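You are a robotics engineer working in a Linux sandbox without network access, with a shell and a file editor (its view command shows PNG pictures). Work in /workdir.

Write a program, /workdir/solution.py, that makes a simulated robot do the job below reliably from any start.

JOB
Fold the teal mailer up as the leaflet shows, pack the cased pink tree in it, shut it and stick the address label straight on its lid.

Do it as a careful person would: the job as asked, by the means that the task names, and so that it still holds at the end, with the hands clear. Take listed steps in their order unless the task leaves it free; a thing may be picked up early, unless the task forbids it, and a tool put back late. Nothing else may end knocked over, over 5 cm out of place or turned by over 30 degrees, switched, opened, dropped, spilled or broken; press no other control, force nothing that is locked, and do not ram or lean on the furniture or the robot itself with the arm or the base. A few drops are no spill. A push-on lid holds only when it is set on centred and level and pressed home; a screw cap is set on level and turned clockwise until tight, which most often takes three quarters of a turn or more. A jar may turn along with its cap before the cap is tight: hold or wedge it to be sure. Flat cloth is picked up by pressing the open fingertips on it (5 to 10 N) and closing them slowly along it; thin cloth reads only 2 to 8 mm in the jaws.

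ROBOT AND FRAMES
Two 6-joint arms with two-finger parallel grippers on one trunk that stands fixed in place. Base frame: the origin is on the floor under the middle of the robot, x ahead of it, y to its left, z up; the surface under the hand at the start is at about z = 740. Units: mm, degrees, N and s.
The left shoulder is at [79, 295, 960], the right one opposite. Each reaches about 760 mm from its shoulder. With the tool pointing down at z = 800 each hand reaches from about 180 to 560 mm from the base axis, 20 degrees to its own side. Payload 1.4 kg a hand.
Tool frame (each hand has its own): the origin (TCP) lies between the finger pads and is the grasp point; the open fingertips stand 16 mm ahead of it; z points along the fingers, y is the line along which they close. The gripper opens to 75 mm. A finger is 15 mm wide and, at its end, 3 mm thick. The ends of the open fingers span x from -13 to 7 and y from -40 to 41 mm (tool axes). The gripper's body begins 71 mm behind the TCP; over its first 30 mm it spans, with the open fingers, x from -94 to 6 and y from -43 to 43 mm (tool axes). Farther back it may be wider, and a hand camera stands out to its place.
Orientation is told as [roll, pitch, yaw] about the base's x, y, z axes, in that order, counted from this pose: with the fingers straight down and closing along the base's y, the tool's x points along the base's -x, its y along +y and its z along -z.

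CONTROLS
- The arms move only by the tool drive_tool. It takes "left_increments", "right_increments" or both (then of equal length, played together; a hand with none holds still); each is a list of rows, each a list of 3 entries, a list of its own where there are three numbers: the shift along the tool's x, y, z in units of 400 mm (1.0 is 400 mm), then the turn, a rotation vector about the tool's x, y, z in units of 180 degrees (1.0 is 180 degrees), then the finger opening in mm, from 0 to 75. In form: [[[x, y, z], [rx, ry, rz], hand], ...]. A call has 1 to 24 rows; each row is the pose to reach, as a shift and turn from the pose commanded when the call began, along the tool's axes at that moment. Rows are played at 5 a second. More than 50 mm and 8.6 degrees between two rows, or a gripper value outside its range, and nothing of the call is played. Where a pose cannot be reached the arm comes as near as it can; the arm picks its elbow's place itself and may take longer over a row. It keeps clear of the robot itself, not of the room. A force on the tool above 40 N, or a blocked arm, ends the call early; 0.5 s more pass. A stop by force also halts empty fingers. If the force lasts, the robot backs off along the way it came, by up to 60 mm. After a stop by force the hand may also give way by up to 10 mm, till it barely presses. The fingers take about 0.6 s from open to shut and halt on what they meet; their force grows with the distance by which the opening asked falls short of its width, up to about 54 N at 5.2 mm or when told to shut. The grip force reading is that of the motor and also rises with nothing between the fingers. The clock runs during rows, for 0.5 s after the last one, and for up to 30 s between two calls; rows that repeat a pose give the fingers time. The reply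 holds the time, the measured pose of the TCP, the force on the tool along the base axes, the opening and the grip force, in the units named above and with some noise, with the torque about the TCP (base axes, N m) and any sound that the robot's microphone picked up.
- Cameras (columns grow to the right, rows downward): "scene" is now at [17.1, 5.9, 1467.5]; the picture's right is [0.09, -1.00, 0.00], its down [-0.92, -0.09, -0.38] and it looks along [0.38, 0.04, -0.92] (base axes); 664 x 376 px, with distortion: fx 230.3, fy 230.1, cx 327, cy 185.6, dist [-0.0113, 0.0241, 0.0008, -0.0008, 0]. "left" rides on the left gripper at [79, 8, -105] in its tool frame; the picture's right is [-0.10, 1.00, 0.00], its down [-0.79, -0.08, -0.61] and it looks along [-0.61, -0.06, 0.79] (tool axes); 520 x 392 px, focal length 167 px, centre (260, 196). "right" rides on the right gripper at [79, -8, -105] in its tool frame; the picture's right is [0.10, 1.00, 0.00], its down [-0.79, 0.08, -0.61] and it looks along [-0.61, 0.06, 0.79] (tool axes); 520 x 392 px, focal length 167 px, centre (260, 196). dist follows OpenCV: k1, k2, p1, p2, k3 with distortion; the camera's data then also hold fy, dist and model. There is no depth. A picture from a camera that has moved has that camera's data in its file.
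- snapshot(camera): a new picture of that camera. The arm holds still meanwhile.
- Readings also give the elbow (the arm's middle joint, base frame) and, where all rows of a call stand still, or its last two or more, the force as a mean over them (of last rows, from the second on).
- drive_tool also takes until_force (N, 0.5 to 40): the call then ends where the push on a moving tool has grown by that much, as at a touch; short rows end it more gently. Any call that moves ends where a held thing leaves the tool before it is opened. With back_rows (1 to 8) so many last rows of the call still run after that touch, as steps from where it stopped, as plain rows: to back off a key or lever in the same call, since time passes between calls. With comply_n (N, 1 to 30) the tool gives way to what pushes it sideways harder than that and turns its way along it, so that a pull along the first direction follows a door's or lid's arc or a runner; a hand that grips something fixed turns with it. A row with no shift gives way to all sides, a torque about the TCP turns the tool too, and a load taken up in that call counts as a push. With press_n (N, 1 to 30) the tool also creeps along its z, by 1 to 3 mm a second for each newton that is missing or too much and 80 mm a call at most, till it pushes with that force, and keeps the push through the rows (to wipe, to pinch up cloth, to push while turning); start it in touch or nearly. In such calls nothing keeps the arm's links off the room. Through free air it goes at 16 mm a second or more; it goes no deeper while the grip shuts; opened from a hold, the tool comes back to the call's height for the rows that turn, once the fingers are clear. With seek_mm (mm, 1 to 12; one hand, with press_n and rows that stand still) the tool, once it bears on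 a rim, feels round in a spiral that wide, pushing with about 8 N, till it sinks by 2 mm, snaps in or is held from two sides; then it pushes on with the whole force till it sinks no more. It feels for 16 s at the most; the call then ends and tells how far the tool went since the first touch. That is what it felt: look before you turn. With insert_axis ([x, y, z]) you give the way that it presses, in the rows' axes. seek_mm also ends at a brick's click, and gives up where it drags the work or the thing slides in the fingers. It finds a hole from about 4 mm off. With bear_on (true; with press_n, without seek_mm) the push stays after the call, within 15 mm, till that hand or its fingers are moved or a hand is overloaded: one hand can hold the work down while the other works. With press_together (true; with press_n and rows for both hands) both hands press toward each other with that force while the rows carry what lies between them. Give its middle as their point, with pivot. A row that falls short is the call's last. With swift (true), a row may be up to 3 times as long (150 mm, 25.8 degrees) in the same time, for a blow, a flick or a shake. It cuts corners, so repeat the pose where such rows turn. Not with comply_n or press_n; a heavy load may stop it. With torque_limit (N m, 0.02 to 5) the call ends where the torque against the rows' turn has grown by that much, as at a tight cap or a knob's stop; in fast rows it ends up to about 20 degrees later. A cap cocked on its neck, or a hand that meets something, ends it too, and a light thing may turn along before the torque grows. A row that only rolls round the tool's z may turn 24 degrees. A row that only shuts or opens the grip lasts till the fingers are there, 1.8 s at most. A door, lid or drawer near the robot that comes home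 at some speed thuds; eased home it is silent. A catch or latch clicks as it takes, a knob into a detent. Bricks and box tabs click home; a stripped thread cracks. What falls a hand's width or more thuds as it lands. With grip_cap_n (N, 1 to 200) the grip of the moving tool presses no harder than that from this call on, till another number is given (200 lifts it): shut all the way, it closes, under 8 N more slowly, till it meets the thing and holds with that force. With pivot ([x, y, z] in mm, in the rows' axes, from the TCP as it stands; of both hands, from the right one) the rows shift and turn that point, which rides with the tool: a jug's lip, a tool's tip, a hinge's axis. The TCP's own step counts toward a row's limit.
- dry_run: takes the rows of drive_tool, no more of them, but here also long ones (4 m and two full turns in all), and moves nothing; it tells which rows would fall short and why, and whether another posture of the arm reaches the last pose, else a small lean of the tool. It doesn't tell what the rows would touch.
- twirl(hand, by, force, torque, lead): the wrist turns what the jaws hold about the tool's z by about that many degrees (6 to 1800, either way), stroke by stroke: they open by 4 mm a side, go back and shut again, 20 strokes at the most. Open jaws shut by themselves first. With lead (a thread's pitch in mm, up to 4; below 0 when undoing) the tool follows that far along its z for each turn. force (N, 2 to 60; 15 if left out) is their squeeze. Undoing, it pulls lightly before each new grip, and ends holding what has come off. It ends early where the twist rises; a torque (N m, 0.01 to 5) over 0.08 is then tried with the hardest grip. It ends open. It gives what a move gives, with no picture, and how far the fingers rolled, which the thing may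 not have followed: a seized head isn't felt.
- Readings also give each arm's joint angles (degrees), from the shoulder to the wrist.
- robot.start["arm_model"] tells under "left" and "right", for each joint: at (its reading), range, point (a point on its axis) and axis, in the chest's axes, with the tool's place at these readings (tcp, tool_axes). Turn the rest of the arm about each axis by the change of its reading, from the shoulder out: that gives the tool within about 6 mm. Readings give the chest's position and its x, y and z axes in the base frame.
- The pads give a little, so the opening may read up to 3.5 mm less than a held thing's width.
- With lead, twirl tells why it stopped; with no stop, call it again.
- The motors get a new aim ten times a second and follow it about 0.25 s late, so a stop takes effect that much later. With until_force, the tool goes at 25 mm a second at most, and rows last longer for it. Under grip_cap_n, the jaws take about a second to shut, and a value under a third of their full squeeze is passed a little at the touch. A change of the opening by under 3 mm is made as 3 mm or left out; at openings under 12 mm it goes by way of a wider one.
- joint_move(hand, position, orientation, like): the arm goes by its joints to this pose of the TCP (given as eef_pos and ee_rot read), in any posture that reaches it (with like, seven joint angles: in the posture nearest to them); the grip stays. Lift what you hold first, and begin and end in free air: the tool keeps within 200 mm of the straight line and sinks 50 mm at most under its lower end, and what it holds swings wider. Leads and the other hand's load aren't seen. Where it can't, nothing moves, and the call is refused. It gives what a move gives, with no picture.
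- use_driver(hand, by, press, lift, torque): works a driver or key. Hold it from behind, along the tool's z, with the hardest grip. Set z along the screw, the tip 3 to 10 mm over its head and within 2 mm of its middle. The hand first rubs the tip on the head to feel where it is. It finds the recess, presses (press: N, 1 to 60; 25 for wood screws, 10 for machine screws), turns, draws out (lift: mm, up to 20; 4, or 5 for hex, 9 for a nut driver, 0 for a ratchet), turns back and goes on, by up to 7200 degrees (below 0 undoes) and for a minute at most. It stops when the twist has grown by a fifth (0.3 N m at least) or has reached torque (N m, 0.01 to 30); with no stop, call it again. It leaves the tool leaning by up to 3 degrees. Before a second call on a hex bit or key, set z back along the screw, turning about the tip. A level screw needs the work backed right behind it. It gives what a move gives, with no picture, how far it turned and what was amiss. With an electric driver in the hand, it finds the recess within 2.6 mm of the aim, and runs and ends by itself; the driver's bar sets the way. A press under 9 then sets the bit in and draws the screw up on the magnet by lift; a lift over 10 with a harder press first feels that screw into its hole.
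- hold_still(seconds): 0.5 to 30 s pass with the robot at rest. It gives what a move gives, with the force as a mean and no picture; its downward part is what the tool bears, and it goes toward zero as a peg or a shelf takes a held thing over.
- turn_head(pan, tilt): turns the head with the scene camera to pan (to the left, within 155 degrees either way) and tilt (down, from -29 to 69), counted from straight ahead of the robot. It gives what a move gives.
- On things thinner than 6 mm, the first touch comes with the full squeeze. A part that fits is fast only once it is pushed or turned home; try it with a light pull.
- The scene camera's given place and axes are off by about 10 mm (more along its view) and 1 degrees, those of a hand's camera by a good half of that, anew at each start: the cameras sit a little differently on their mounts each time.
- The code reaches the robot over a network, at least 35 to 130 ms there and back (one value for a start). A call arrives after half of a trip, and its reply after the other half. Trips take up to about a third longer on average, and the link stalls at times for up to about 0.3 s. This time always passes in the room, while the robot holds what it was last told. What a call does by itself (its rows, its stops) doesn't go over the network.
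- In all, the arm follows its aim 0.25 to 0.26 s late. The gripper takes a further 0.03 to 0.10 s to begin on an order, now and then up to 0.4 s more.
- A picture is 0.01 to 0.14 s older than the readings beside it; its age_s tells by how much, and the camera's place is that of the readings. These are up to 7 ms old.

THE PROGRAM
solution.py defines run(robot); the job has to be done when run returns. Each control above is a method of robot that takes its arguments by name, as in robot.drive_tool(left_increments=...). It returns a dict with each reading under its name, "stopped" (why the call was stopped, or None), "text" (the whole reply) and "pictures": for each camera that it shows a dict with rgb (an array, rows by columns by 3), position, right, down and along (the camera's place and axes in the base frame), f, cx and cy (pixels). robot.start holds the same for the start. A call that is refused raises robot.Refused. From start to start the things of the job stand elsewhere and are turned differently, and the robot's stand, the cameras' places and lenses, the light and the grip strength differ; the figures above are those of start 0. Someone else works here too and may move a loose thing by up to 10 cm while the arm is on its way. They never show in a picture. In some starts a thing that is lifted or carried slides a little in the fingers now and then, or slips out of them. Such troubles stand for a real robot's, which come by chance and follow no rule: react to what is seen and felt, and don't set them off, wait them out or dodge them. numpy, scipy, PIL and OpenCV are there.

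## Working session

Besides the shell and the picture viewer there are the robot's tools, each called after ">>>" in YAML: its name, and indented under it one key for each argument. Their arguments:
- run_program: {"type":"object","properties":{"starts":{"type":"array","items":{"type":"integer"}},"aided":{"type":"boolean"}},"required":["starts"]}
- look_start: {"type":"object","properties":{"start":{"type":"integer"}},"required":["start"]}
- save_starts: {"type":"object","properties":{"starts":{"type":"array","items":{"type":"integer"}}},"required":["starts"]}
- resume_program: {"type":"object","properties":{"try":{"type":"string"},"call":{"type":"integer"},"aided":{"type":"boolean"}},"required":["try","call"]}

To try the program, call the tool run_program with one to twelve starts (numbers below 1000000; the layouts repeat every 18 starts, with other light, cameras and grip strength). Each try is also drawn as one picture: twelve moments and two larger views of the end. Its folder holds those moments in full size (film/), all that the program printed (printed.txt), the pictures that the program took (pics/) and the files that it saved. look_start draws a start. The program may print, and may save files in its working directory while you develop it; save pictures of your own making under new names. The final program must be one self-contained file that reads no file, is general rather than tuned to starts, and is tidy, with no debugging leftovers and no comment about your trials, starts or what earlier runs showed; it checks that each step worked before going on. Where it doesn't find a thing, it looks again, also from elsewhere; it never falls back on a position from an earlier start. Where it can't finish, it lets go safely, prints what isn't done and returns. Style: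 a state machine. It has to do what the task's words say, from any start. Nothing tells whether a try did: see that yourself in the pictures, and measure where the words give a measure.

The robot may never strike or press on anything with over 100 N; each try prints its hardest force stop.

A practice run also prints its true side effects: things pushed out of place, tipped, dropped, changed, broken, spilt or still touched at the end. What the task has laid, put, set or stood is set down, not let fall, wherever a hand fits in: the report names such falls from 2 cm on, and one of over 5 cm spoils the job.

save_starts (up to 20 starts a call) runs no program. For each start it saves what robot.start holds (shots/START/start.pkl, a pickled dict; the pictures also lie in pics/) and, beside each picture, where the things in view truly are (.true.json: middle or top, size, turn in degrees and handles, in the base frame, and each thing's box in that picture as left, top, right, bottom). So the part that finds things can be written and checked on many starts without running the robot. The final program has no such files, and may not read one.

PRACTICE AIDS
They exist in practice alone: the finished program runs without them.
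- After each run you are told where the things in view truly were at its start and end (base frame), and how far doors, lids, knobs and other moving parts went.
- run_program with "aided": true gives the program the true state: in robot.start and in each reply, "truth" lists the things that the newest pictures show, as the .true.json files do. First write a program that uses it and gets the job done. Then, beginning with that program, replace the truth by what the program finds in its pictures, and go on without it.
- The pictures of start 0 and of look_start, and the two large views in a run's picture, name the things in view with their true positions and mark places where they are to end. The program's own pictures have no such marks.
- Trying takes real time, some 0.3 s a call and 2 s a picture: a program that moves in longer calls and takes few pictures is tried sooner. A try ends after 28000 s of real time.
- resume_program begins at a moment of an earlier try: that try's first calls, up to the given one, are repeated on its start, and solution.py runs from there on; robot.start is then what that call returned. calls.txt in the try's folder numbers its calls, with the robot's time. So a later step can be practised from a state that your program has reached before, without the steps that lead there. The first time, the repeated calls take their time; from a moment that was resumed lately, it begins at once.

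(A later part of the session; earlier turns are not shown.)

```bash
cd /workdir; cat src/h_hands.py
```

```text
from g_paths import *

# ---------------------------------------------------------------------------
# Single actions of the hands
# ---------------------------------------------------------------------------

NOBODY = (np.array([[0, 0, 1e4]]), np.zeros(1))
LEVEL = np.array([1, 1, 0])
FOLLOWED = 0.8   # share of a dragging fingertip's way that the card follows


def bending(angles):
    """The share of a full bend's moment that a crease takes on its way from the first of these angles."""
    return (np.maximum(angles - angles[0], 0) / (140 - angles[0])) ** 0.7


class Hands(Body):
    def folds(self, side):
        """The crease angles, with that side named left."""
        return self.belief.folds[SAME_SIDE[side]]

    def park(self, hand):
        """Take a hand out of the way. There, in free air, it shows whether its command is still known."""
        pose = posed((320, 420 * SIDE[hand], 1000), -25 * SIDE[hand], -20)
        for _ in range(2):
            if norm((self.aim(hand) - pose)[:3, 3]) > 10:
                self.travel(hand, pose)
            if abs(self.arms[hand].goal - self.arms[hand].q).max() > 1.5:
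                self.arms[hand].adopt()

    def park_both(self):
        """One arm may be in the other's way."""
        with suppress(Trouble):
            self.park('left')
        self.park('right')
        self.park('left')

    @contextmanager
    def trying(self, plan):
        """A way of turning the hand that runs into trouble is shunned afterwards."""
        try:
            yield
        except Trouble:
            self.shunned.append(plan.local[1])
            raise

    def approach(self, plan, within=1.0):
        """Go to the first pose of a plan, and look from there to place the hand exactly."""
        self.travel(plan.hand, plan.poses[0], plan.path.gaps[0])
        if not self.look(plan.hand).good and not self.look('scene').good:
            raise Trouble('the mailer is not as it should be')
        self.arms[plan.hand].contact = plan.contact
        plan.refresh()
        self.settle(plan.hand, plan.poses[0], within)

    def follow(self, plan, first, last, gap=None, **options):
        gap = plan.path.gaps[first:last] if gap is None else gap
        return self.go(plan.hand, plan.poses[first:last], gap, **options)

    def bear(self, hand, newtons):
        self.go(hand, self.aim(hand), force=pressing(newtons), rest=1)

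    def withdraw(self, hand, distance=30):
        self.go(hand, self.aim(hand) @ shift(0, 0, -distance))

    def hold(self, plan):
        """Hold the mailer, by a grip on its card or with the fingertips."""
        if np.ptp(plan.path.gaps):
            self.take_card(plan)
            self.follow(plan, 2, 3, gap=0, pace=8, turn=3)
            self.expect_wall(plan, -1, 2)
        else:
            self.approach(plan, 4)
            self.follow(plan, 1, 2, pace=8)
        self.bear(plan.hand, plan.path.press)
        plan.place = self.tool(plan.hand)

    def leave(self, plan):
        """End a hold."""
        if np.ptp(plan.path.gaps):
            self.release(plan)
            self.expect_wall(plan, 0, 5)
        else:
            self.let_go(plan.hand)

    def expect_wall(self, plan, stage, sigma):
        """A wall that a hold brings upright stands as at a stage of it."""
        wall = plan.path.crease
        if not self.belief.locked[wall]:
            self.belief.expect_fold(PANELS[wall].name, plan.path.folds[stage, wall], sigma)

    def back_off(self, hand):
        """Whatever a hand was doing at the card, take its push off, open it and draw it back."""
        arm = self.arms[hand]
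        if self.clearance(hand, arm.q, arm.opening)[:2].min() < 15:
            with suppress(Trouble):
                self.go(hand, self.tool(hand), sliding=True)
                self.grip(hand, arm.opening + 24 * (arm.opening > 1), rest=2, grip_cap_n=200)
                self.go(hand, self.aim(hand) @ shift(0, 0, -45), sliding=True, pace=10)

    def lag(self, hand, direction):
        """How far the tool trails its aim along a direction, and the push that would make up for it."""
        arm = self.arms[hand]
        lag = (apply(self.aim(hand), arm.contact) - apply(self.tool(hand), arm.contact)) @ direction
        lever = levers(hand, arm.q, apply(arm.measured, arm.contact)) @ direction
        return lag, lag / (1e3 * lever ** 2 @ (1 / STIFFNESS + np.radians(FLEX)))

    def braced(self, hand, poses, gap, force, holder, **options):
        """Move a tool. The hand on a holder's plan, if there is one, pushes back; where the mailer gives way
        all the same, the tool goes after it."""
        if not holder:
            return self.go(hand, poses, gap, force, sliding=True, **options)
        stroke, other = Stroke(self.drift(holder) @ poses, gap, force), holder.hand
        brace = Stroke(len(stroke.poses) * [self.aim(other)],
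                       force=pressing(holder.path.press) - holder.path.lever * LEVEL * force)
        self.move({other: brace, hand: stroke}, sliding=True, **options)

    def drift(self, holder):
        """How the mailer has given way under the hand that holds it."""
        return shift(holder.path.lever * LEVEL * (apply(self.tool(holder.hand), PAD) - apply(holder.place, PAD)))

    def strive(self, hand, poses, gaps, pushes, limit=8.0, ways=None, holder=None, bias=0):
        """Follow poses against about these forces along the way; push more or less as the tool trails or leads.
        Returns how far it trails at the end."""
        arm, extra = self.arms[hand], 0.0
        if ways is None:
            ways = unit(np.diff(apply(np.concatenate([[self.aim(hand)], poses]), arm.contact), axis=0))
        steps = list(zip(poses, np.broadcast_to(gaps, len(poses)), np.broadcast_to(pushes, len(poses)), ways))
        for i, (pose, gap, push, way) in enumerate(steps):
            for _ in range(4):
                force = np.clip(push + extra, -1, limit)
                self.braced(hand, pose, gap, force * way + bias, holder, pace=10, turn=4, rest=1)
                lag, missing = self.lag(hand, way)
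                extra = np.clip(extra + 0.8 * missing, -1 - push, limit - push)
                if lag < (4.5 if i < len(steps) - 1 else 1.2) or force == limit:
                    break
        return lag

    def drag(self, plans, boxes):
        """Slide the mailer through these poses under a fingertip of each hand. The tips slip a little,
        so each part of the way begins with a look."""
        for plan in plans:
            self.hold(plan)
        for i, box in enumerate([*boxes, boxes[-1], boxes[-1]]):
            start, strokes = self.belief.box, {}
            miss = spot(inv(start) @ box)
            tips = np.array([apply(self.tool(plan.hand), TIP) for plan in plans])
            for plan, way in zip(plans, (carry(box @ inv(start), tips) - tips) / FOLLOWED):
                pose = shift(way) @ nudge(vec(0, 0, 0, 0, 0, miss[2]), apply(self.aim(plan.hand), TIP))
                force = plan.path.press * (0.5 * way / max(norm(way), 8) - (0, 0, 1))
                strokes[plan.hand] = Stroke([self.aim(plan.hand), pose @ self.aim(plan.hand)], force=force)
            if (i >= len(boxes) and norm(miss * (1, 1, 2.5)) < 7
                    or not all(self.can_take(hand, s.poses[1], s.forces[1]) for hand, s in strokes.items())):
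                break
            try:
                self.move(strokes, pace=10, turn=3, rest=1)
            finally:
                moved = tips + FOLLOWED * (np.array([apply(self.tool(plan.hand), TIP) for plan in plans]) - tips)
                turn = wrap(atand(*(moved[1] - moved[0])[1::-1]) - atand(*(tips[1] - tips[0])[1::-1]))
                self.belief.expect_box(shift(moved.mean(0)) @ spin(0, 0, turn) @ shift(-tips.mean(0)) @ start, 4, 2.5)
            if not self.look('scene').good and not self.look(*SIDE).good:
                break
        for plan in plans:
            self.let_go(plan.hand)
        self.belief.expect_box(None, 2, 1)

    def let_go(self, hand, height=15):
        """Take the push off a fingertip where it is, and lift it."""
        here = self.tool(hand)
        self.go(hand, [here, shift(0, 0, height) @ here], rest=1)

    def take_card(self, plan):
        """Shut the fingers on the card at a plan's second pose."""
        self.approach(plan, 2)
        self.follow(plan, 1, 2, pace=10, rest=1)
        self.follow(plan, 1, 2, gap=12, sliding=True, grip_cap_n=45)
        self.follow(plan, 1, 2, gap=0, sliding=True, rest=4)
        if not 1 < self.arms[plan.hand].opening < 9:
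            raise Trouble('the fingers have missed the card')

    def release(self, plan):
        """Let go of the card, and draw the hand off it the way it came."""
        hand = plan.hand
        self.go(hand, self.tool(hand))
        self.grip(hand, plan.path.gaps[0], rest=2, grip_cap_n=200)
        self.go(hand, self.aim(hand) @ inv(plan.local[1]) @ plan.local[0])

    def steer(self, plan, boxes):
        """Slide the mailer through these poses by its front wall."""
        self.take_card(plan)
        hold = inv(self.belief.box) @ plan.poses[2]
        self.go(plan.hand, boxes @ hold, pace=15, turn=4, rest=1)
        self.settle(plan.hand)
        self.belief.expect_box(boxes[-1], 4, 3)
        self.release(plan)

    def pinch(self, plan):
        """Crease a flat panel, so that its edge stands off the table. The jaws close with a small, steady force."""
        hand, arm, path = plan.hand, self.arms[plan.hand], plan.path
        shove = (self.belief.box @ MIRROR[plan.side])[:3, :3] @ path.shove
        across = np.sign(shove @ plan.poses[3, :3, 1]) * plan.poses[:, :3, 1]
        forces = pressing(path.press) + norm(shove) * across
        self.approach(plan, 9)
        self.settle(hand, plan.poses[1])
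        self.follow(plan, 2, 3)
        self.bear(hand, path.press)
        self.grip(hand, path.gaps[-1], rest=4, grip_cap_n=7)
        self.braced(hand, plan.poses[3], None, forces[3], plan.holder)
        self.grip(hand, path.gaps[-1], rest=3, grip_cap_n=7 + 0.6 * norm(shove))
        for i in range(4, len(forces)):
            self.braced(hand, plan.poses[i], path.gaps[-1], forces[i], plan.holder, turn=2.5)
            if i < 7 and arm.opening < path.gaps[-1] + 1.5 and norm(shove) > 4:
                break
        else:
            self.wait(3)
        self.braced(hand, self.tool(hand), None, (0, 0, 0), plan.holder)
        self.grip(hand, 75, rest=1, grip_cap_n=200)
        self.go(hand, [shift(0, 0, 10) @ self.tool(hand), plan.poses[0]])

    def roll(self, plan, stiffness=0):
        """Take a panel between the fingers, bend it over, bring it back to its rest and let go.
        The stiffness is the force that a full bend takes at the plan's point of contact."""
        hand, angles = plan.hand, plan.path.folds[:, plan.path.crease]
        top = angles.argmax() + 1
        self.take_card(plan)
        if stiffness:
            self.strive(hand, plan.poses[2:top], 0, stiffness * bending(angles[2:top]))
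        else:
            self.follow(plan, 2, top, gap=0, force=pressing(plan.path.press), pace=15, turn=4)
        self.wait(10)
        self.follow(plan, top, -1, gap=0, pace=15, turn=4)
        self.grip(hand, plan.path.gaps[-1], grip_cap_n=200)
        self.follow(plan, -1, None)

    def poke(self, plan, stiffness):
        """Push a panel round with a fingertip, and ease it back."""
        holder, angles = plan.holder, plan.path.folds[:, plan.path.crease]
        ways = self.tangents(plan, PANELS[plan.path.crease].name)
        self.approach(plan, 2)
        self.strive(plan.hand, plan.poses[1:], 0, stiffness * bending(angles[1:]), 2 * stiffness, ways[1:], holder)
        self.wait(3)
        self.braced(plan.hand, plan.poses[angles > rest_angle(angles[-1]) - 15][::-1], 0, (0, 0, 0), holder, pace=10)
        self.withdraw(plan.hand, 35)

    def tangents(self, plan, crease):
        """For each stage, the way in which the end of a wall moves as it rises."""
        i = INDEX[crease]
        normals = np.array([folded(folds)[i, :3, 2] for folds in plan.path.folds])
        return normals @ (self.belief.box @ MIRROR[plan.side])[:3, :3].T

    def roll_top(self, plan):
        hand, ways = plan.hand, self.tangents(plan, 'left outer')
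        self.approach(plan, 9)
        self.settle(hand, plan.poses[1])
        self.look(hand)
        self.follow(plan, 2, 5, pace=8, rest=1)
        self.follow(plan, 5, 6, gap=0, rest=3, grip_cap_n=200)
        if not 1 < self.arms[hand].opening < 9:
            raise Trouble('the fingers have missed the side')
        self.follow(plan, 6, 10, gap=0, force=pressing(plan.path.press), pace=10, turn=4)
        self.wait(10)
        self.follow(plan, 10, 12, gap=0, pace=10, turn=4)
        self.strive(hand, plan.poses[12:15], 0, 1.5, 4, ways[12:15])
        self.follow(plan, 15, 16, gap=0, pace=10, turn=4)
        self.grip(hand, plan.path.gaps[-1])
        self.follow(plan, -1, None)

    def close_side(self, plan):
        """Tells if the tabs have clicked home."""
        hand, gaps, ways = plan.hand, plan.path.gaps, self.tangents(plan, 'left outer')
        inward, down, extra = ways[8], pressing(1), 0.0

        def reach(stage, gap, force, rest=2, **options):
            self.braced(hand, plan.poses[stage], gap, force, plan.holder, pace=8, turn=4, rest=rest, **options)

        self.approach(plan, 3)
        self.follow(plan, 1, 2, pace=10, rest=1)
        self.settle(hand, within=2)
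        for i in (2, 3):
            self.follow(plan, i, i + 1, pace=8, rest=2)
        self.strive(hand, plan.poses[4:9], 75, (0, 1.2, 1.8, 1.8, 1.8), 4, ways[4:9], plan.holder)
        for i, push in zip(range(8, 15), (0, 0, 0, 1, 2, 2.5, 2.5)):
            for attempt in range(4):
                gap = gaps[i - 1] if attempt == 0 and i > 11 else gaps[i]
                reach(i, gap, (0.8 if push else 1.2) * inward + (push + extra) * down, grip_cap_n=25 if push else 12)
                lag, missing = self.lag(hand, down)
                extra = np.clip(extra + 0.8 * missing, -push - 3 * (i == 8), 8)
                if lag < 3 + 2 * (i < 11) and (lag > -5 or i > 8) and gap == gaps[i]:
                    break
            if lag > 14 or i < 12 and self.arms[hand].opening > gap + 11:
                raise Trouble('the side is jammed')
        for squeeze in (14, 10, 18):
            reach(15, 22, 2 * down)
            self.grip(hand, 0, rest=6, grip_cap_n=20)
            reach(16, 0, 0 * down, 4)
            if not self.clicked and self.arms[hand].opening < 13:
                self.grip(hand, 0, rest=4, grip_cap_n=squeeze)
                reach(17, 0, 16 * down)
                reach(18, 0, 19 * down, 3)
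            if self.clicked:
                break
            self.go(hand, self.tool(hand), 22, sliding=True)
        self.go(hand, self.tool(hand), sliding=True)
        gap = 24 if self.clicked else 66
        self.grip(hand, 24, rest=2, grip_cap_n=200)
        self.braced(hand, [plan.poses[17], plan.poses[19], shift(0, 0, gap) @ plan.poses[19]], (24, gap, gap),
                    (0, 0, 0), plan.holder, pace=10)
        return self.clicked

    def press_home(self, plan):
        """Press ever harder on a side whose tabs stand in their slots, until they click."""
        self.approach(plan)
        self.follow(plan, 1, 2, pace=8, rest=1)
        for share in (0.3, 0.6, 0.8, 1):
            if not self.clicked:
                self.bear(plan.hand, share * plan.path.press)
        self.let_go(plan.hand)

    def close_lid(self, plan):
        hand, gaps, ways = plan.hand, plan.path.gaps, self.tangents(plan, 'lid')
        inward = np.cross(ways, self.belief.box[:3, 1])
        self.approach(plan, 9)
        self.settle(hand, plan.poses[1])
        self.strive(hand, plan.poses[2:5], gaps[2:5], (2, 3.5, 4.5), 9, inward[2:5])
        for i, push in zip(range(5, 10), (3.5, 2.8, 2, 1.2, 0.8)):
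            self.strive(hand, plan.poses[i:i + 1], gaps[i], 1.3, 5, ways[i:i + 1], bias=push * inward[i])
        for i in (10, 11):
            self.follow(plan, i, i + 1, force=2.5 * ways[i], sliding=True, pace=5, turn=4, rest=1)
        for share in (0.4, 1):
            self.follow(plan, 12, 13, force=pressing(share * plan.path.press), pace=5, rest=2)
        self.wait(10)
        self.follow(plan, 12, 13, rest=1)
        self.follow(plan, 13, None, pace=5)
```

```bash
cd /workdir; cat src/g_paths.py
```

```text
from f_plan import *

# ---------------------------------------------------------------------------
# The paths that fold the mailer
# ---------------------------------------------------------------------------

OVERBEND = 138.0   # card keeps about six tenths of a bend, so a wall bent this far stands nearly upright
PACKED = shift(0, 0, CARD) @ spin(0, 0, 90)   # the case in the mailer


def rest_angle(bend):
    """Where a crease comes to rest after a bend."""
    return max(0.64 * (bend - 10), 0)


def renewable(maker):
    """The path can be made again for other crease angles."""
    def make(folds, *rest, **named):
        path = maker(folds, *rest, **named)
        path.renew = lambda folds: maker(folds, *rest, **named)
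        return path
    return make


def finger_corner(side, gap):
    return HEEL + (0, side * 0.52 * gap, 0)


def choices(*options):
    return grid(*options).T


def pinch_path(folds, point, yaw, inner, width, run_up, crease, touching, pitch, shove):
    """One finger presses `run_up` short of a point of a crease, the other takes the edge `width` beyond it.
    The hand rolls over and the edge rises with it, while the pressing finger slides into the crease.
    `inner` is the side of the tool that the pressing finger is on. A crease that is still flat is the hardest:
    it wants the whole fingertip against the edge, so a small pitch, and the arm shoves the edge in."""
    def stage(roll, height=0, slack=0):
        short = np.interp(roll, (16, 36), (run_up, 0))
        gap = (width * cosd(rest) + short + slack - 3) / 1.04
        place = shift(np.add(point, (0, 0, height + 2.5 * sind(roll))))
        pose = place @ posed(short * inward, yaw, pitch, -inner * roll, finger_corner(inner, gap))
        return pose, gap, creased(folds, **{crease: max(roll, 0) + rest})

    rest, inward = folds[INDEX[crease]], apply(spin(0, 0, yaw), (0, inner, 0))
    return Path([stage(-2.5, height, 7) for height in (40, 6, 0)]
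                + [stage(roll) for roll in (-2.5, 4, 10, 16, 22, 29, 36)] + [stage(47, slack=-4)], touching,
                bias=-pitch * (0.15 if rest < 6 else 0.01), contact=finger_corner(inner, width),
                press=2 * [0] + 9 * [16], shove=inward * (shove if rest < 6 else 2.5))


PITCHES = (-1, -5, -10, -17, -25, -35)


def front_pinch(folds):
    along, pitch = choices((-40, 30, 70), PITCHES[:4 if folds[INDEX['front']] < 6 else None])
    return pinch_path(folds, vec(-59, along, CARD), -90, 1, 57.6, 16, 'front',
                      ('bottom', 'front', 'left front ear', 'right front ear'), pitch, 8)


def back_pinch(folds):
    """The outer finger stands in the notch between an ear and a wing."""
    return pinch_path(folds, (61.9, 105, CARD), -86, -1, 50.8, 14, 'back',
                      ('left outer', 'bottom', 'back', 'left back ear', 'left wing'), np.array(PITCHES), 8)


def side_pinch(folds):
    return pinch_path(folds, (-10, 153, CARD), 0, -1, 55.5, 8, 'left inner', ('left outer', 'left top', 'left inner'),
                      np.array(PITCHES), 2.5)


@renewable
def front_roll(folds):
    """The hand takes the raised front wall and turns with it."""
    def stage(wall, depth, gap, lead=0, back_off=0):
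        state = creased(folds, front=wall)
        hold = posed(vec(-59 - depth, along, CARD / 2), -90, pitch, 90 - lead) @ shift(0, 0, -back_off)
        return frame_of('front', state) @ hold, gap, state

    along, pitch = choices((-50, -25, 25, 50, 70), (5, -5, -15, -25, -35, -45))
    rest = folds[INDEX['front']]
    lead = np.clip(75 - rest, 0, 36)
    return Path([stage(rest, 44, 30, lead, 30), stage(rest, 44, 30, lead)]
                + [stage(a, 38, 3) for a in np.linspace(rest + lead, OVERBEND, 8)]
                + [stage(a, 38, 3) for a in np.linspace(OVERBEND, 86, 5)[1:]] + [stage(86, 38, 30, 0, 45)],
                ('front', 'left front ear', 'right front ear'), press=2)


@renewable
def back_roll(folds, last=OVERBEND):
    """The hand takes a wing and carries the lid round the back wall's crease, so that the lid stays straight."""
    pitch, bend = choices(np.arange(-15, -80, -5), (0, 12, 25))

    def stage(angle, back_off, gap):
        state = creased(folds, back=angle)
        wing = nudge(vec(0, 0, 0, bend * np.clip((90 - angle) / 60, 0, 1), 0, 0), (0, 76.5, CARD / 2))
        hold = posed((186, 100, CARD / 2), -90, pitch, -90)
        return frame_of('lid', state) @ shift(-back_off * hold[:, :3, 2]) @ wing @ hold, gap, state

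    rest = folds[INDEX['back']]
    crease = apply(inv(stage(90, 0, 3)[0]), (59, 85, 59))
    return Path([stage(rest, 50, 36), stage(rest, 0, 36)]
                + [stage(a, 0, 3) for a in np.linspace(rest, last, 12)]
                + [stage(a, 0, 3) for a in np.linspace(last, 0.62 * last, 6)[1:]] + [stage(0.62 * last, 50, 36)],
                ('left wing', 'lid', 'tuck'), bias=bend / 10 + (OVERBEND - last) / 4, contact=crease)


def poke_path(folds, name, point, last, inset=0):
    """A fingertip pushes a panel round its crease, and may move in toward it by `inset`."""
    def stage(angle, away):
        state = creased(folds, **{name: angle})
        M = frame_of(name, state)
        return poking(apply(M, (point[0], point[1] - inset * min(angle / 60, 1), -away)), M[:3, 2]), 0, state

    rest = folds[INDEX[name]]
    angles = np.linspace(rest, last, int((last - rest) / 19) + 2)
    return Path([stage(rest, 14)] + [stage(a, 0) for a in angles], free=True)


def ear_poke(folds, wall, last=138):
    """The push is low on the ear, where it hardly leans the wall."""
    return poke_path(folds, f'left {wall} ear', (75 if wall == 'back' else -75, 124), last)


SIDE_PANELS = ('left outer', 'left top', 'left inner', 'left front ear', 'left back ear')


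def top_roll(folds):
    """The side's narrow top bends only if it is clamped. One finger slides under the inner wall as far as the
    top's crease; the hand bends that crease over, and then raises the side."""
    along, pitch = choices((-45, -35, -25, -15), (-10, -16, -22, -28))

    def slide(y, z, gap):
        return posed(vec(along, y, z), 0, pitch, -58, finger_corner(1, gap)), gap, folds

    def clamp(outer, top, gap=3, back_off=0):
        state = creased(folds, left_outer=outer, left_top=top, left_inner=0)
        hold = posed(vec(along, 146.6 + back_off, CARD / 2), 0, pitch, -90, HEEL)
        return frame_of('left top', state) @ hold, gap, state

    return Path([slide(228, 16, 34), slide(212, 5, 34), slide(185, 4, 30), slide(162, 3.5, 16), slide(147, 3.5, 9)]
                + [clamp(*angles) for angles in ((3, 29), (3, 50), (2, 72), (1, 95), (0, 115), (3, 93), (15, 76),
                                                 (30, 68), (45, 62), (58, 56), (32, 60))]
                + [clamp(32, 60, 24, 70)], SIDE_PANELS, snug=9, press=6 * [0] + 4 * [7] + 7 * [0])


@renewable
def side_close(folds):
    """The open hand straddles the side, leaning out, and its outer finger brings the outer wall upright.
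    The inner finger then takes the inner wall round and down; leaning in, the hand seats the tabs."""
    along, pitch = choices((-5, -20, 10), (0, -10, -20, -30, -40))

    def stage(outer, lean=42, gap=75, depth=11, bend=None, clear=0):
        state = creased(folds, back=88, left_outer=outer, **({'left_top': 80, 'left_inner': bend} if bend else {}))
        slope = max(outer, 48)
        point = vec(along, 89.5 + 58 * cosd(outer) - depth * cosd(slope) + clear * sind(slope),
                    1.3 + 58 * sind(outer) - depth * sind(slope) - clear * cosd(slope))
        point[:, 2] = np.maximum(point[:, 2], 4)
        return posed(point, 0, pitch, -lean, finger_corner(1, gap)), gap, state

    rest = folds[INDEX['left outer']]
    return Path([stage(rest, depth=depth, clear=clear) for depth, clear in ((-58, 6.5), (-9, 6.5), (-7, 13), (11, 12))]
                + [stage(a) for a in np.linspace(rest, 90, 5)]
                + [stage(90, *rest) for rest in ((42, 48), (20, 46, 12, 10), (0, 46, 14, 30), (0, 39, 27, 52),
                                                 (0, 29, 36, 70), (-8, 20, 38, 86, 4), (-8, 14, 38, 100, 4),
                                                 (8, 10, 34, 100), (0, 9, 26, 100), (-14, 9, 26, 100, 3),
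                                                 (0, 24, -15, 100))],
                SIDE_PANELS, snug=4, contact=finger_corner(1, 48), press=17 * [0] + [16, 16, 0])


def side_press(folds):
    """The shut fingers stand across the top of a closed side."""
    yaw, pitch, roll = choices((90, -90), (-10, -4, 4, 10), np.arange(-40, 41, 10))
    return Path([(posed((0, 83, WALL + z), yaw, pitch, roll), 0, folds) for z in (25, 1)], SIDE_PANELS,
                bias=abs(pitch) / 5 + abs(roll) / 20, press=(0, 24))


@renewable
def wing_hold(folds, sweep):
    """The hand takes the lid across the crease of a flat wing, clear of the tuck flap's way."""
    along, flip, slant = choices((180, 192, 204), (1, -1), (30, 40, 50, 60, 70))
    take = frame_of('lid', folds) @ posed(vec(along, 64, CARD / 2), -90 * flip, -slant * flip, -90 * flip)
    return Path([(take @ shift(0, 0, -75), 34, folds), (take, 34, folds), (take, 3, folds)], ('lid', 'left wing'),
                bias=-along / 30, press=4, sweep=sweep, contact=PAD)


@renewable
def tuck_hold(folds, sweep):
    """The hand takes the tuck flap, which keeps the lid from leaning."""
    along, flip, pitch = choices((-35, -15, 10), (1, -1), np.arange(-48, 49, 12))
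    clear, take = (frame_of('tuck', folds) @ posed(vec(x, along, CARD / 2), -90 * flip, pitch, -90 * flip)
                   for x in (305, 245))
    return Path([(clear, 30, folds), (take, 30, folds), (take, 3, folds)], ['tuck'],
                bias=along / 15 + abs(pitch) / 40, press=5, sweep=sweep, contact=PAD, lever=0.5)


def tuck_poke(folds, last=110):
    """The tuck flap is bent no more than needed: its spring against the front wall keeps the lid shut."""
    return poke_path(folds, 'tuck', (274, -20), last)


def wing_poke(folds, last=155):
    """A wing has to stand square by itself, or it catches on the side as the lid comes down."""
    return poke_path(folds, 'left wing', (180, 117), last, 5)


@renewable
def lid_close(folds):
    """One finger goes down behind the lid while the other draws the tuck flap in. Held so, the lid is turned
    until the flap is behind the front wall; the finger on the lid then presses it home."""
    along, flip, pitch = choices((-35, -10, 15), (1, -1), (-40, -28, -15, -3, 12))

    def stage(depth, gap, clear, lean, lid, tuck):
        state = creased(folds, lid=lid, tuck=tuck)
        pose = posed(vec(231.5 - depth, along, -clear), -90 * flip, pitch, -flip * (90 + lean), HEEL)
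        return frame_of('lid', state) @ pose @ shift(0, -0.52 * gap * flip, 0), gap, state

    def drawn(tuck, lid, clear=0, lean=20, reach=30):
        """The front fingertip is on the flap, `reach` from its crease."""
        across = CARD / 2 * (1 - cosd(tuck)) + reach * sind(tuck) + clear
        depth = across * sind(lean) / cosd(lean) - reach * cosd(tuck) - CARD / 2 * sind(tuck)
        return stage(depth, across / cosd(lean) / 1.04, clear, lean, lid, tuck)

    lid, tuck = folds[INDEX['lid']], folds[INDEX['tuck']]
    touch = drawn(tuck, lid, 4)
    return Path([(touch[0] @ shift(0, 0, -back), *touch[1:]) for back in (60, 10)]
                + [drawn(tuck + share * (110 - tuck), lid, clear) for share, clear in ((0.35, 4), (0.7, 3), (1, 0))]
                + [drawn(110, angle) for angle in np.linspace(lid, 69, 6)[1:]]
                + [stage(*rest) for rest in ((23, 44, 0, 42, 72, 100), (23, 62, 0, 70, 76, 99), (23, 64, 0, 84, 90, 90),
                                             (23, 64, 45, 84, 90, 90))],
                ('lid', 'tuck'), bias=abs(pitch) / 40 + abs(along) / 30, contact=PAD, snug=2, press=10)


def hold_path(folds, points, touching, press, lean=52, count=1, sweep=None, gap=0):
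    """The fingertips come down on one of the points and stay there for `count` stages."""
    turns = posed((0, 0, 0), *choices(range(0, 360, 15), range(-50, 51, 10)), at=np.zeros(3)) if gap else TURNS[::3]
    turns = turns[turns[:, 2, 2] < -cosd(lean)]
    poses = np.concatenate([poking(np.array(point), np.array([0, 0, -1.0]), turns) for point in points])
    if gap:
        tips = carry(poses, TIP + grid([0], (-gap / 2 - 6, gap / 2 + 6), [0])) * (1, 1, 0)
        poses = poses[card_distance(folded(folds), tips, [PANELS[INDEX[name]] for name in touching]).min(0).max(1) < 1]
    if len(poses):
        return Path([(shift(0, 0, 12) @ poses, gap, folds)] + count * [(poses, gap, folds)], touching, press=press,
                    sweep=sweep)


@renewable
def handle_path(folds, count=2, press=0, sweep=None):
    """The hand takes the raised front wall from above, and keeps it upright until `count` stages are over."""
    along, flip, pitch = choices((-50, -38, -26, 26, 38, 55), (1, -1), (-50, -42, -34, -24, -10, 5, 20, 35))
    upright = creased(folds, front=90)
    take, keep = (frame_of('front', state) @ posed(vec(-93, along, CARD / 2), -90 * flip, pitch, 90 * flip)
                  for state in (folds, upright))
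    above = shift(52 * frame_of('front', folds)[:3, :3] @ (-1, 0, 0)) @ take
    return Path([(above, 26, folds), (take, 26, folds)] + (count - 1) * [(keep, 3, upright)],
                ['front'] + [ear for ear in ('left front ear', 'right front ear') if folds[INDEX[ear]] < 20],
                bias=abs(pitch + 10) / 40, press=press, sweep=sweep, contact=PAD)


def front_hold(folds, sweep):
    if folds[INDEX['front']] > 60 and not sweep.moves[INDEX['front']]:
        return handle_path(folds, press=9, sweep=sweep)


@renewable
def ear_hold(folds, sweep):
    """The hand takes a back ear from above and sets it on the bottom, which brings the back wall upright."""
    flip, pitch = choices((1, -1), np.arange(-64, 65, 8))
    upright = creased(folds, back=90)
    take, keep = (frame_of('left back ear', state) @ posed(vec(90, 118, CARD / 2), -90 * flip, pitch, -90 * flip)
                  for state in (folds, upright))
    return Path([(take @ shift(0, 0, -45), 26, folds), (take, 26, folds), (keep, 3, upright)],
                ['left back ear'], press=9, sweep=sweep, contact=PAD)


def side_hold(folds, sweep):
    """A side only closes over ears that lie level, so a back wall that leans out has to be held up."""
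    return (ear_hold if folds[INDEX['back']] < 74 else front_hold)(folds, sweep)


def fingertip_hold(folds, sweep, gap=0, press=15):
    """Fingertips press on a panel that lies flat. Only spread ones keep the mailer from turning."""
    points, moves = [(0, -45, CARD), (0, 45, CARD)], sweep.moves
    for side, s in SIDE.items():
        if folds[INDEX[f'{side} outer']] < 8 and not moves[INDEX[f'{side} inner']]:
            points += [(x, y * s, CARD) for x, y in ((-20, 115), (20, 115), (0, 112), (0, 132), (-15, 137))]
    touching = [p.name for p, m, angle in zip(PANELS, moves, folds)
                if not m and angle < 8 and p.name.endswith(('bottom', 'outer'))]
    return hold_path(folds, points, touching, press, sweep=sweep, gap=gap)


def case_path(folds, origin, target):
    """The hand comes down on the tree's case, and sets it down elsewhere. Its pitch stays as it is;
    a roll or a skew that it needs for reach goes, since the case settles between the pads."""
    flip, pitch, roll, along, skew, turn = choices((0, 180), np.arange(-40, 41, 10), (0, -12, 12, -22, 22, -30, 30),
                                                   (0, -18, 18), (0, -12, 12), (0, 180))
    middle = vec(along, 0, 25 + abs(roll) / 5)
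    take = origin @ posed(middle, flip + skew, pitch, roll, at=PAD)
    put = target @ spin(0, 0, turn) @ posed(middle, flip, pitch, at=PAD)
    return Path([(take @ shift(0, 0, -70), 75, folds), (take, 75, folds), (put, 63, folds),
                 (shift(0, 0, 75) @ put, 63, folds)],
                bias=abs(pitch) / 20 + (abs(roll) + abs(along) / 2 + abs(skew)) / 3)
```

```bash
cd /workdir; ls runs | tail -14; cat dev/rs.py; cut -c1-260 runs/112_start20/printed.txt | head -90
```

```text
110_start43
110_start7
111_start36
111_start39
111_start52
111_start79
112_start20
112_start22
112_start23
112_start26
112_start28
112_start54
112_start70
112_start97
"compact run summary"
import sys,re,glob
for d in sys.argv[1:]:
    print('==',d)
    for l in open(f'/workdir/runs/{d}/printed.txt'):
        l=re.sub(r'\s+',' ',l.strip())
        if 'held thing left' in l or l.startswith(('advance','use','!!')) and 'reach' not in l and 'thud' not in l: continue
        m=re.match(r'(\d+)-(\d+) \[(\d+)\] (.*?): (\w+) \|(.*?)\|',l)
        if m: print(f'[{m[3]}]{m[1]}'+('' if m[5]=='True' else f' {m[5]}')+(m[6].rstrip() if m[5]!='True' or m[3] in('5','6','7','8','9','10','11','12') else ''),end='; ')
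        else: print(l[:110],end='; ')
    print()
0-16 [0] find where the cameras sit: True |  | box 439 99 -57 est 0 0 0 14s 149M
16-43 [1] survey the table: True |  | box 439 99 -57 est 429 114 -55 43s 387M
  case to [620. 400. 165.] [634.0, 379.0, 760.0]
43-62 [2] make room: True |  | box 439 99 -57 est 429 114 -55 24s 387M
  use ll 3 [[0, -17, -2], [0, -17, 47]] at [429. 114. -55.] 0s
62-89 [3] lift the left edge: True | Linner ?/25 | box 439 98 -58 est 430 113 -55 44s 387M
  spot [400.  20.  20.] 13s
  advance 111 8 False [400.  65. -13.] 42s
  advance 134 4 True [401.  21.  20.] 31s
  use rr 2 [[0, -5, 3], [0, -5, -47]] at [401.  21.  20.] 97s
89-169 [4] lift the right edge: True | Linner 24/24 Rinner ?/26 | box 405 10 18 est 401 22 20 141s 462M
  use ll 2 [[-90, -1, 3], [-90, -1, -47]] hold bottom 64 6 at [401.  22.  20.] 1s
169-204 [5] crease the front wall: False | front ?/6 | box 407 10 17 est 401 23 20 68s 462M
  use ll 2 [[-90, -1, 3], [-90, -1, -47]] hold bottom 64 6 at [401.  23.  20.] 1s
  STOP 232 stopped in row 4 (left hand): the held thing left the tool; the commanded pose is now the measured one
204-242 [5] crease the front wall: False | front ?/25 | box 410 12 16 est 405 25 18 73s 462M
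  spot [480.  40.  60.] 22s
  advance 264 5 True [485.  42.  60.] 42s
  use ll 2 [[-90, -17, 3], [-90, -17, -47]] hold bottom 0 1 at [486.  42.  61.] 76s
242-307 [5] crease the front wall: True | front ?/42 | box 493 27 57 est 487 44 60 157s 466M
  use ll 8 [[-90, -35, 15], [-90, -35, 4]] at [487.  44.  60.] 0s
  STOP 313 stopped in row 1 (left hand): the held thing left the tool; the commanded pose is now the measured one
307-325 [6] raise the front wall: True | front ?/82 | box 500 23 57 est 494 40 59 61s 466M
  use ll 2 [[-86, -1, -2], [-86, -1, 47]] hold bottom 44 5 at [494.  40.  59.] 1s
325-364 [7] crease the back wall: True | back ?/12 | box 501 22 59 est 494 39 61 81s 466M
  use ll 2 [[-45, -32, -73], [-86, -74, -19]] hold bottom 0 5 at [494.  39.  61.] 7s
364-402 [8] raise the back wall: True | back ?/60 | box 499 20 61 est 493 37 63 97s 466M
  use ll 1 [[-30, 0, -60], [0, -20, -50]] hold bottom 64 6 at [493.  37.  63.] 5s
402-432 [9] fold in the left back ear: True | back ?/55 Lbear 77/80 | box 499 20 61 est 493 36 63 64s 466M
  use ll 3 [[-165, 20, 30], [-165, -30, 50]] hold bottom 64 6 at [493.  36.  63.] 2s
432-461 [10] fold in the left front ear: True | front ?/79 Lfear ?/77 | box 499 20 61 est 493 37 63 59s 466M
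  spot [ 420. -120.  -30.] 10s
  advance 477 11 True [ 420. -120.  -30.] 39s
  use rr 0 [[15, 20, 50], [-15, 0, 60]] hold bottom 64 4 at [ 420. -118.  -30.] 59s
461-512 [11] fold in the right back ear: True | back ?/45 Rbear 86/88 Rinner 54/55 | box 408 -129 -36 est 410 -115 -34 118s 466M
  use rr 2 [[135, 20, -20], [150, -40, -30]] hold bottom 64 5 at [ 410. -115.  -34.] 2s
512-517 [12] fold in the right front ear: TROUBLE | front 81/80 back 44/45 Lfear 76/77 | box 408 -129 -36 est 410 -115 -34 18s 466M
fold in the right front ear: no free way for the right hand
  use rr 2 [[150, 20, -10], [150, -40, -30]] hold bottom 64 5 at [ 410. -115.  -34.] 3s
  !! 531 right hand out of reach, approached as far as the arm can: row 16 (row 16: the arm would meet the other arm; short by 7.0 mm and 2.0 degrees)
524-531 [12] fold in the right front ear: TROUBLE |  | box 409 -129 -36 est 410 -115 -34 24s 466M
fold in the right front ear: a move ended early: out of reach
  spot [420.  20. -10.] 6s
  advance 554 6 True [420.  20. -10.] 28s
  use rr 1 [[-30, -40, 30], [-15, 0, 40]] hold bottom 64 6 at [422.  23. -10.] 41s
539-588 [12] fold in the right front ear: True | front ?/76 Rfear ?/78 | box 426 8 -12 est 421 24 -10 107s 466M
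  spot [440.   0. -20.] 2s
  advance 602 3 True [440.   0. -20.] 24s
  use ll 1 [[0, -22, -58], [0, -22, 2]] hold front 26 0 at [440.  -1. -20.] 31s
588-646 [13] crease the top of the left side: True | front ?/82 Lfear ?/81 Louter ?/23 Ltop ?/67 Linner 18/10 | box 446 -16 -22 est 442 -1 -20 168s 466M
  spot [400.  20.  10.] 15s
  advance 661 4 True [400.  20.  10.] 34s
  use ll 5 [[0, -20, -42], [0, -20, 0]] hold left back ear 26 -1 at [401.  22.  10.] 54s
  !! 718 heard: click, click
646-730 [14] close the left side: True | front ?/88 back ?/87 lid ?/3 Lfear ?/90 Lbear ?/89 Louter 90/89 Ltop 79/80 Linner ?/100 Rfear ?/75 Rbear ?/81 | box 407 21 5 est 400 34 8 220s 466M
  use rr 2 [[0, -30, 42], [0, -30, 0]] hold front 26 4 at [400.  34.   8.] 0s
730-798 [17] close the right side: False | front ?/91 Rfear ?/81 Rinner 42/43 | box 393 17 4 est 389 30 6 214s 466M
  spot [420. 120.  10.] 10s
  advance 810 4 True [420. 120.  10.] 26s
  use rr 1 [[0, -40, 42], [0, -40, 0]] hold front 26 3 at [420. 118.   9.] 41s
798-882 [17] close the right side: False | Linner 101/100 Rfear ?/28 | box 425 102 6 est 417 117 8 259s 466M
  use rr 1 [[0, -40, 42], [0, -40, 0]] hold front 26 3 at [417. 117.   8.] 0s
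882-951 [17] close the right side: False | lid ?/0 Rinner ?/30 | box 423 106 5 est 414 120 8 216s 466M
  spot [440. -60. -10.] 8s
  advance 967 7 True [440. -60. -10.] 36s
  use rr 0 [[0, -40, 42], [0, -40, 0]] hold front 26 3 at [438. -57. -10.] 49s
951-1040 [17] close the right side: False | Rinner 31/31 | box 436 -71 -13 est 435 -56 -11 243s 466M
  use rr 0 [[0, -40, 42], [0, -40, 0]] hold front 26 4 at [435. -56. -11.] 0s
1040-1109 [17] close the right side: False |  | box 435 -71 -14 est 434 -57 -12 189s 466M
  spot [ 440. -160.   10.] 6s
  advance 1123 5 True [ 440. -160.   10.] 28s
  use rr 0 [[0, -40, 42], [0, -40, 0]] hold front 26 12 at [ 439. -157.   10.] 38s
1109-1196 [17] close the right side: False | Rfear 24/25 | box 434 -176 5 est 437 -160 8 260s 466M
  use rr 0 [[0, -40, 42], [0, -40, 0]] hold front 26 11 at [ 437. -160.    8.] 0s
1196-1265 [17] close the right side: False |  | box 436 -181 4 est 439 -164 7 225s 466M
  spot [400. 200.  10.] 8s
  advance 1281 12 True [400. 200.  10.] 43s
  use rr 0 [[0, -40, 42], [0, -40, 0]] hold front 26 4 at [401. 200.  10.] 55s
1265-1353 [17] close the right side: False |  | box 415 186 7 est 401 200 9 248s 466M
  use rr 0 [[0, -40, 42], [0, -40, 0]] hold front 26 4 at [401. 200.   9.] 0s
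1353-1421 [17] close the right side: False |  | box 418 184 6 est 405 199 8 208s 466M
Not done: close the right side; press the right side home; pack the tree; bend the tuck flap; bend the left wing; bend the right wing; line the mailer up; shut the lid; lay the label on the lid; press the label down
```

```bash
cd /workdir; cat src/f_plan.py
```

```text
from copy import copy
from e_body import *

# ---------------------------------------------------------------------------
# Choosing how a hand is turned. Paths are written for the mailer's left side, in its
# frame; for the right side they are mirrored.
# ---------------------------------------------------------------------------

MIRROR = {'left': np.eye(4), 'right': np.diag([1.0, -1.0, 1.0, 1.0])}
SAME_SIDE = {'left': np.arange(len(PANELS)),
             'right': np.array([INDEX[' '.join(OTHER.get(word, word) for word in p.name.split())] for p in PANELS])}
FINGER_DEPTH = np.tile(16 - FINGER_BALLS[:, 2], 2)
ROOM_NEEDED = np.r_[np.interp(FINGER_DEPTH, (3, 11, 22, 68), (-3, -1.5, 0, 4)), np.full(len(BODY_BALLS), 6),
                    np.full(sum(map(len, ARM_BALLS)), 12)]
ARM_ROOM = (RADII + ROOM_NEEDED)[HAND_BALLS:]
LID_PANELS = [panel for panel, rides in zip(PANELS, RIDES_ON) if rides[INDEX['lid']]]
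TIP_CORNERS = np.array([(x, y, 16.0) for x in (-8, 6) for y in (-1.7, 1.7)])
TURNS = np.array([posed((0, 0, 0), yaw, pitch, roll, at=np.zeros(3))
                  for yaw in range(-180, 180, 15) for pitch in range(-60, 61, 10) for roll in range(-60, 61, 10)
                  if np.hypot(pitch, roll) < 66])


def mirrored(side, poses):
    return MIRROR[side] @ poses @ MIRROR[side]


def pressing(newtons):
    return np.array([0.0, 0.0, -newtons])


def creased(folds, **angles):
    folds = folds.copy()
    for name, angle in angles.items():
        folds[INDEX[name.replace('_', ' ')]] = angle
    return folds


def frame_of(name, folds):
    return folded(folds)[INDEX[name]]


def poking(point, direction, turns=TURNS):
    """Poses of a shut hand, turned every way, whose foremost corner touches a point."""
    corners = carry(turns, TIP_CORNERS)
    depth = corners @ direction
    weight = np.exp(depth - depth.max(-1, keepdims=True))
    middle = (corners * weight[..., None]).sum(-2) / weight.sum(-1, keepdims=True)
    return shift(point - middle - (depth.max(-1) - middle @ direction)[..., None] * direction) @ turns


def crowding(spare):
    return np.exp(-np.maximum(spare, -30) / 3)


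class Sweep:
    """The rims of the panels that move as the creases go through some states, at every moment of the way."""

    CELL, MARGIN = 4.0, 16

    def __init__(self, states):
        self.moves = RIDES_ON @ np.ptp(states, axis=0) > 0
        way, chosen = np.r_[0, np.cumsum(abs(np.diff(states, axis=0)).max(1))], self.moves[RIM_PANEL]
        moments = vec(*[np.interp(np.arange(0, way[-1] + 1.5, 1.5), way, angles) for angles in states.T])
        self.points = np.array([apply(folded(folds)[RIM_PANEL[chosen]], RIM[chosen] + (0, 0, CARD / 2))
                                for folds in moments])
        self.low = self.points.min((0, 1), initial=0) - self.CELL * self.MARGIN

    @cached_property
    def field(self):
        cells = np.rint((self.points.reshape(-1, 3) - self.low) / self.CELL).astype(int)
        empty = np.ones(cells.max(0) + self.MARGIN + 1, bool)
        empty[tuple(cells.T)] = False
        return (self.CELL * ndimage.distance_transform_edt(empty) - CARD / 2).astype(np.float32)

    def distance(self, points):
        cells = np.moveaxis((points - self.low) / self.CELL, -1, 0)
        return ndimage.map_coordinates(self.field, cells, order=1, mode='nearest')


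class Path:
    """Stages of a move, each with the poses that the tool could take (its ways), its opening and the crease
    angles. After the first, the fingers may touch the panels named. A snug path may come that much nearer to the
    card. A free path may change from one way to another. Where the hand presses down, it also exerts the force
    `shove`. A hand that holds the mailer keeps clear, at its last stage, of the sweep that the other hand causes,
    and takes the share `lever` of that hand's push."""

    def __init__(self, stages, touching=(), free=False, bias=0.0, contact=TIP, press=0, shove=(0, 0, 0), sweep=None,
                 snug=0, lever=1):
        poses, gaps, folds = zip(*stages)
        self.poses = np.array(np.broadcast_arrays(*poses)).reshape(len(stages), -1, 4, 4)
        self.gaps, self.folds = np.array(gaps, float), np.array(folds)
        self.touching, self.free, self.contact = touching, free, contact
        self.press, self.presses = np.max(press), np.broadcast_to(press, len(stages))
        self.shove, self.sweep, self.lever, self.renew = np.array(shove, float), sweep, lever, None
        self.crease = np.ptp(self.folds, axis=0).argmax()
        self.slack, self.cost = np.full((2, *self.poses.shape[:2]), -99.0)
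        needed = (RADII + ROOM_NEEDED)[:HAND_BALLS]
        for i, (poses, gap, folds) in enumerate(zip(self.poses, self.gaps, self.folds)):
            centres = hand_balls(poses, gap)
            ways = np.flatnonzero((centres[..., 2] - needed).min(1) > -3)
            centres = centres[ways]
            card = card_distance(folded(folds), centres) + snug
            card[[INDEX[name] for name in touching if i], :, :FINGERS] = 99
            spare = np.minimum(card.min(0), np.minimum(centres[..., 2], self.off_sweep(i, centres)))
            self.slack[i, ways], self.cost[i, ways] = (spare - needed).min(1), crowding(spare - needed).sum(1)
        self.cost += bias
        if not free:
            self.slack[:] = self.slack.min(0)

    def part(self, stages):
        part = copy(self)
        for name in ('poses', 'gaps', 'folds', 'presses', 'slack', 'cost'):
            setattr(part, name, getattr(self, name)[stages].copy())
        return part

    def off_sweep(self, i, points):
        return self.sweep.distance(points) if self.sweep and i == len(self.folds) - 1 else 99

    def surroundings(self, body, hand, side, boxes, i, ways):
        """Joint angles, their margins, the arm's balls and their spare room, for ways of a stage."""
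        q, gap = body.belief.joints(hand, boxes @ mirrored(side, self.poses[i, ways])), self.gaps[i]
        margin = joint_margin(q) - 4
        reached = margin > -3
        centres = body.belief.balls(hand, q[reached], gap)[0]
        spare = np.minimum(body.room.obstacles(centres) - np.maximum(ROOM_NEEDED, 5),
                           beyond(PLATE, centres) - ROOM_NEEDED) - RADII
        local = carry(np.broadcast_to(MIRROR[side] @ inv(boxes), (len(q), 4, 4))[reached], centres[:, HAND_BALLS:])
        spare[:, HAND_BALLS:] = np.minimum(spare[:, HAND_BALLS:], self.off_sweep(i, local) - ARM_ROOM)
        command = q[reached]
        if self.presses[i]:
            force = pressing(self.presses[i]) + (boxes @ MIRROR[side])[..., :3, :3] @ self.shove
            command = loaded(hand, command, TIP, np.broadcast_to(force, (len(q), 3))[reached])
            margin[reached] = np.minimum(margin[reached], joint_margin(command) - 3)
        spare = np.minimum(spare, off_trunk(arm_balls(hand, command, gap)[0]) - RADII - BERTH)
        return q, margin, reached, centres, local, spare

    def leeway(self, body, hand, side, boxes):
        """Roughly, how much room (up to 12) the joints and the surroundings leave for each of many poses of the mailer."""
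        def room(i, which, ways):
            _, margin, reached, _, arm, spare = self.surroundings(body, hand, side, boxes[which], i, ways)
            card = card_distance(folded(self.folds[i]), arm[:, -3:], LID_PANELS).min(0)
            spare[:, -3:] = np.minimum(spare[:, -3:], card - ARM_ROOM[-3:])
            margin[reached] = np.minimum(margin[reached], spare.min(-1, initial=99) / 2)
            return margin

        stages = np.unique(np.rint(np.r_[np.linspace(0, len(self.poses) - 1, 5), 1, self.presses.argmax(),
                                         self.folds.sum(1).argmax()]))
        limit = np.full(len(boxes), 12.0)
        for group in stages.astype(int).reshape((-1, 1) if self.free else (1, -1))[::-1]:
            ways = np.flatnonzero(self.slack[group[0]] >= 0)
            ways, best = ways[::1 + len(ways) // 70], np.zeros(len(boxes))
            for batch in (ways[k::5] for k in range(5)):
                which, way = grid(np.flatnonzero(best < limit), batch).astype(int).T
                margin = limit[which]
                for i in group:
                    hopeful = margin > best[which]
                    which, way, margin = which[hopeful], way[hopeful], margin[hopeful]
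                    for first in range(0, len(which), 5000):
                        part = slice(first, first + 5000)
                        margin[part] = np.minimum(margin[part], room(i, which[part], way[part]))
                np.maximum.at(best, which, margin)
            limit = best
        return limit


class Plan:
    """The best way along a path for a hand and a pose of the mailer; its slack is below 0 where it is too tight."""

    def __init__(self, body, hand, side, path, box, others):
        self.hand, self.side, self.path, self.belief, self.holder = hand, side, path, body.belief, None
        self.slack, self.cost, self.slacks = -99.0, 1e6, np.full(path.slack.shape[1], -99.0)
        slack, cost = np.full(path.slack.shape, -99.0), np.full(path.slack.shape, 1e6)
        q = np.zeros(slack.shape + (6,))
        for i, box in enumerate(np.broadcast_to(box, (len(slack), 4, 4))):
            ways = np.flatnonzero((path.slack[i] > -3) & (path.free or slack[:i].min(0, initial=0) > -3))
            q[i, ways], margin, reached, centres, arm, spare = path.surroundings(body, hand, side, box, i, ways)
            ways, margin = ways[reached], margin[reached]
            if not len(ways):
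                return
            other = ball_distance(centres, *(others[i] if isinstance(others, list) else others))
            spare = np.minimum(spare, other - 10 - RADII - ROOM_NEEDED)
            card = card_distance(folded(path.folds[i]), arm).min(0)
            spare[:, HAND_BALLS:] = np.minimum(spare[:, HAND_BALLS:], card - ARM_ROOM)
            slack[i, ways] = np.minimum(np.minimum(spare.min(1), margin), path.slack[i, ways])
            cost[i, ways] = (path.cost[i, ways] + crowding(spare).sum(1) + crowding(spare.min(1) / 5)
                             + crowding(margin) + 3 * crowding(margin / 2.7)
                             + (slack[i, ways] < 0) * (30 - 40 * slack[i, ways]))
        for pose in body.shunned:
            cost += 3 * np.exp(-(norm(rotvec(inv(pose) @ mirrored(side, path.poses[1]))) / 12) ** 2)
        self.ways = self.smoothest(cost) if path.free else np.full(len(cost), cost.sum(0).argmin())
        stages = np.arange(len(cost))
        self.local, self.q = mirrored(side, path.poses[stages, self.ways]), q[stages, self.ways]
        self.contact = apply(MIRROR[side], np.broadcast_to(path.contact, (cost.shape[1], 3))[self.ways[-1]])
        self.slack, self.cost, self.slacks = slack[stages, self.ways].min(), cost[stages, self.ways].mean(), slack.min(0)
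        if norm(rotvec(inv(self.local[:-1]) @ self.local[1:])).max() > 45 and path.free:
            self.slack = -99.0

    def smoothest(self, cost):
        """The cheapest sequence of ways that turns little from stage to stage."""
        kept = np.argsort(cost, 1)[:, :500]
        turns = [self.path.poses[i, ways, :3, :3].reshape(-1, 9) for i, ways in enumerate(kept)]
        total, back = cost[0, kept[0]], []
        for i in range(1, len(cost)):
            angle = np.degrees(np.arccos(np.clip((turns[i] @ turns[i - 1].T - 1) / 2, -1, 1)))
            sums = total + (angle / 12) ** 2 + 1e3 * (angle > 27)
            back.append(sums.argmin(1))
            total = sums.min(1) + cost[i, kept[i]]
        choice = [total.argmin()]
        for link in back[::-1]:
            choice.append(link[choice[-1]])
        return kept[np.arange(len(cost)), choice[::-1]]

    def refresh(self):
        """Keep the way, but follow the creases as they are now believed to stand."""
        if self.path.renew:
            path = self.path.renew(self.belief.folds[SAME_SIDE[self.side]])
            self.local = mirrored(self.side, path.poses[np.arange(len(self.ways)), self.ways])

    @property
    def poses(self):
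        """The poses in the room, for the place where the mailer is now believed to be."""
        return self.belief.box @ self.local

    def balls(self):
        """The arm's balls at each stage."""
        return [self.belief.balls(self.hand, q, gap) for q, gap in zip(self.q, self.path.gaps)]
```

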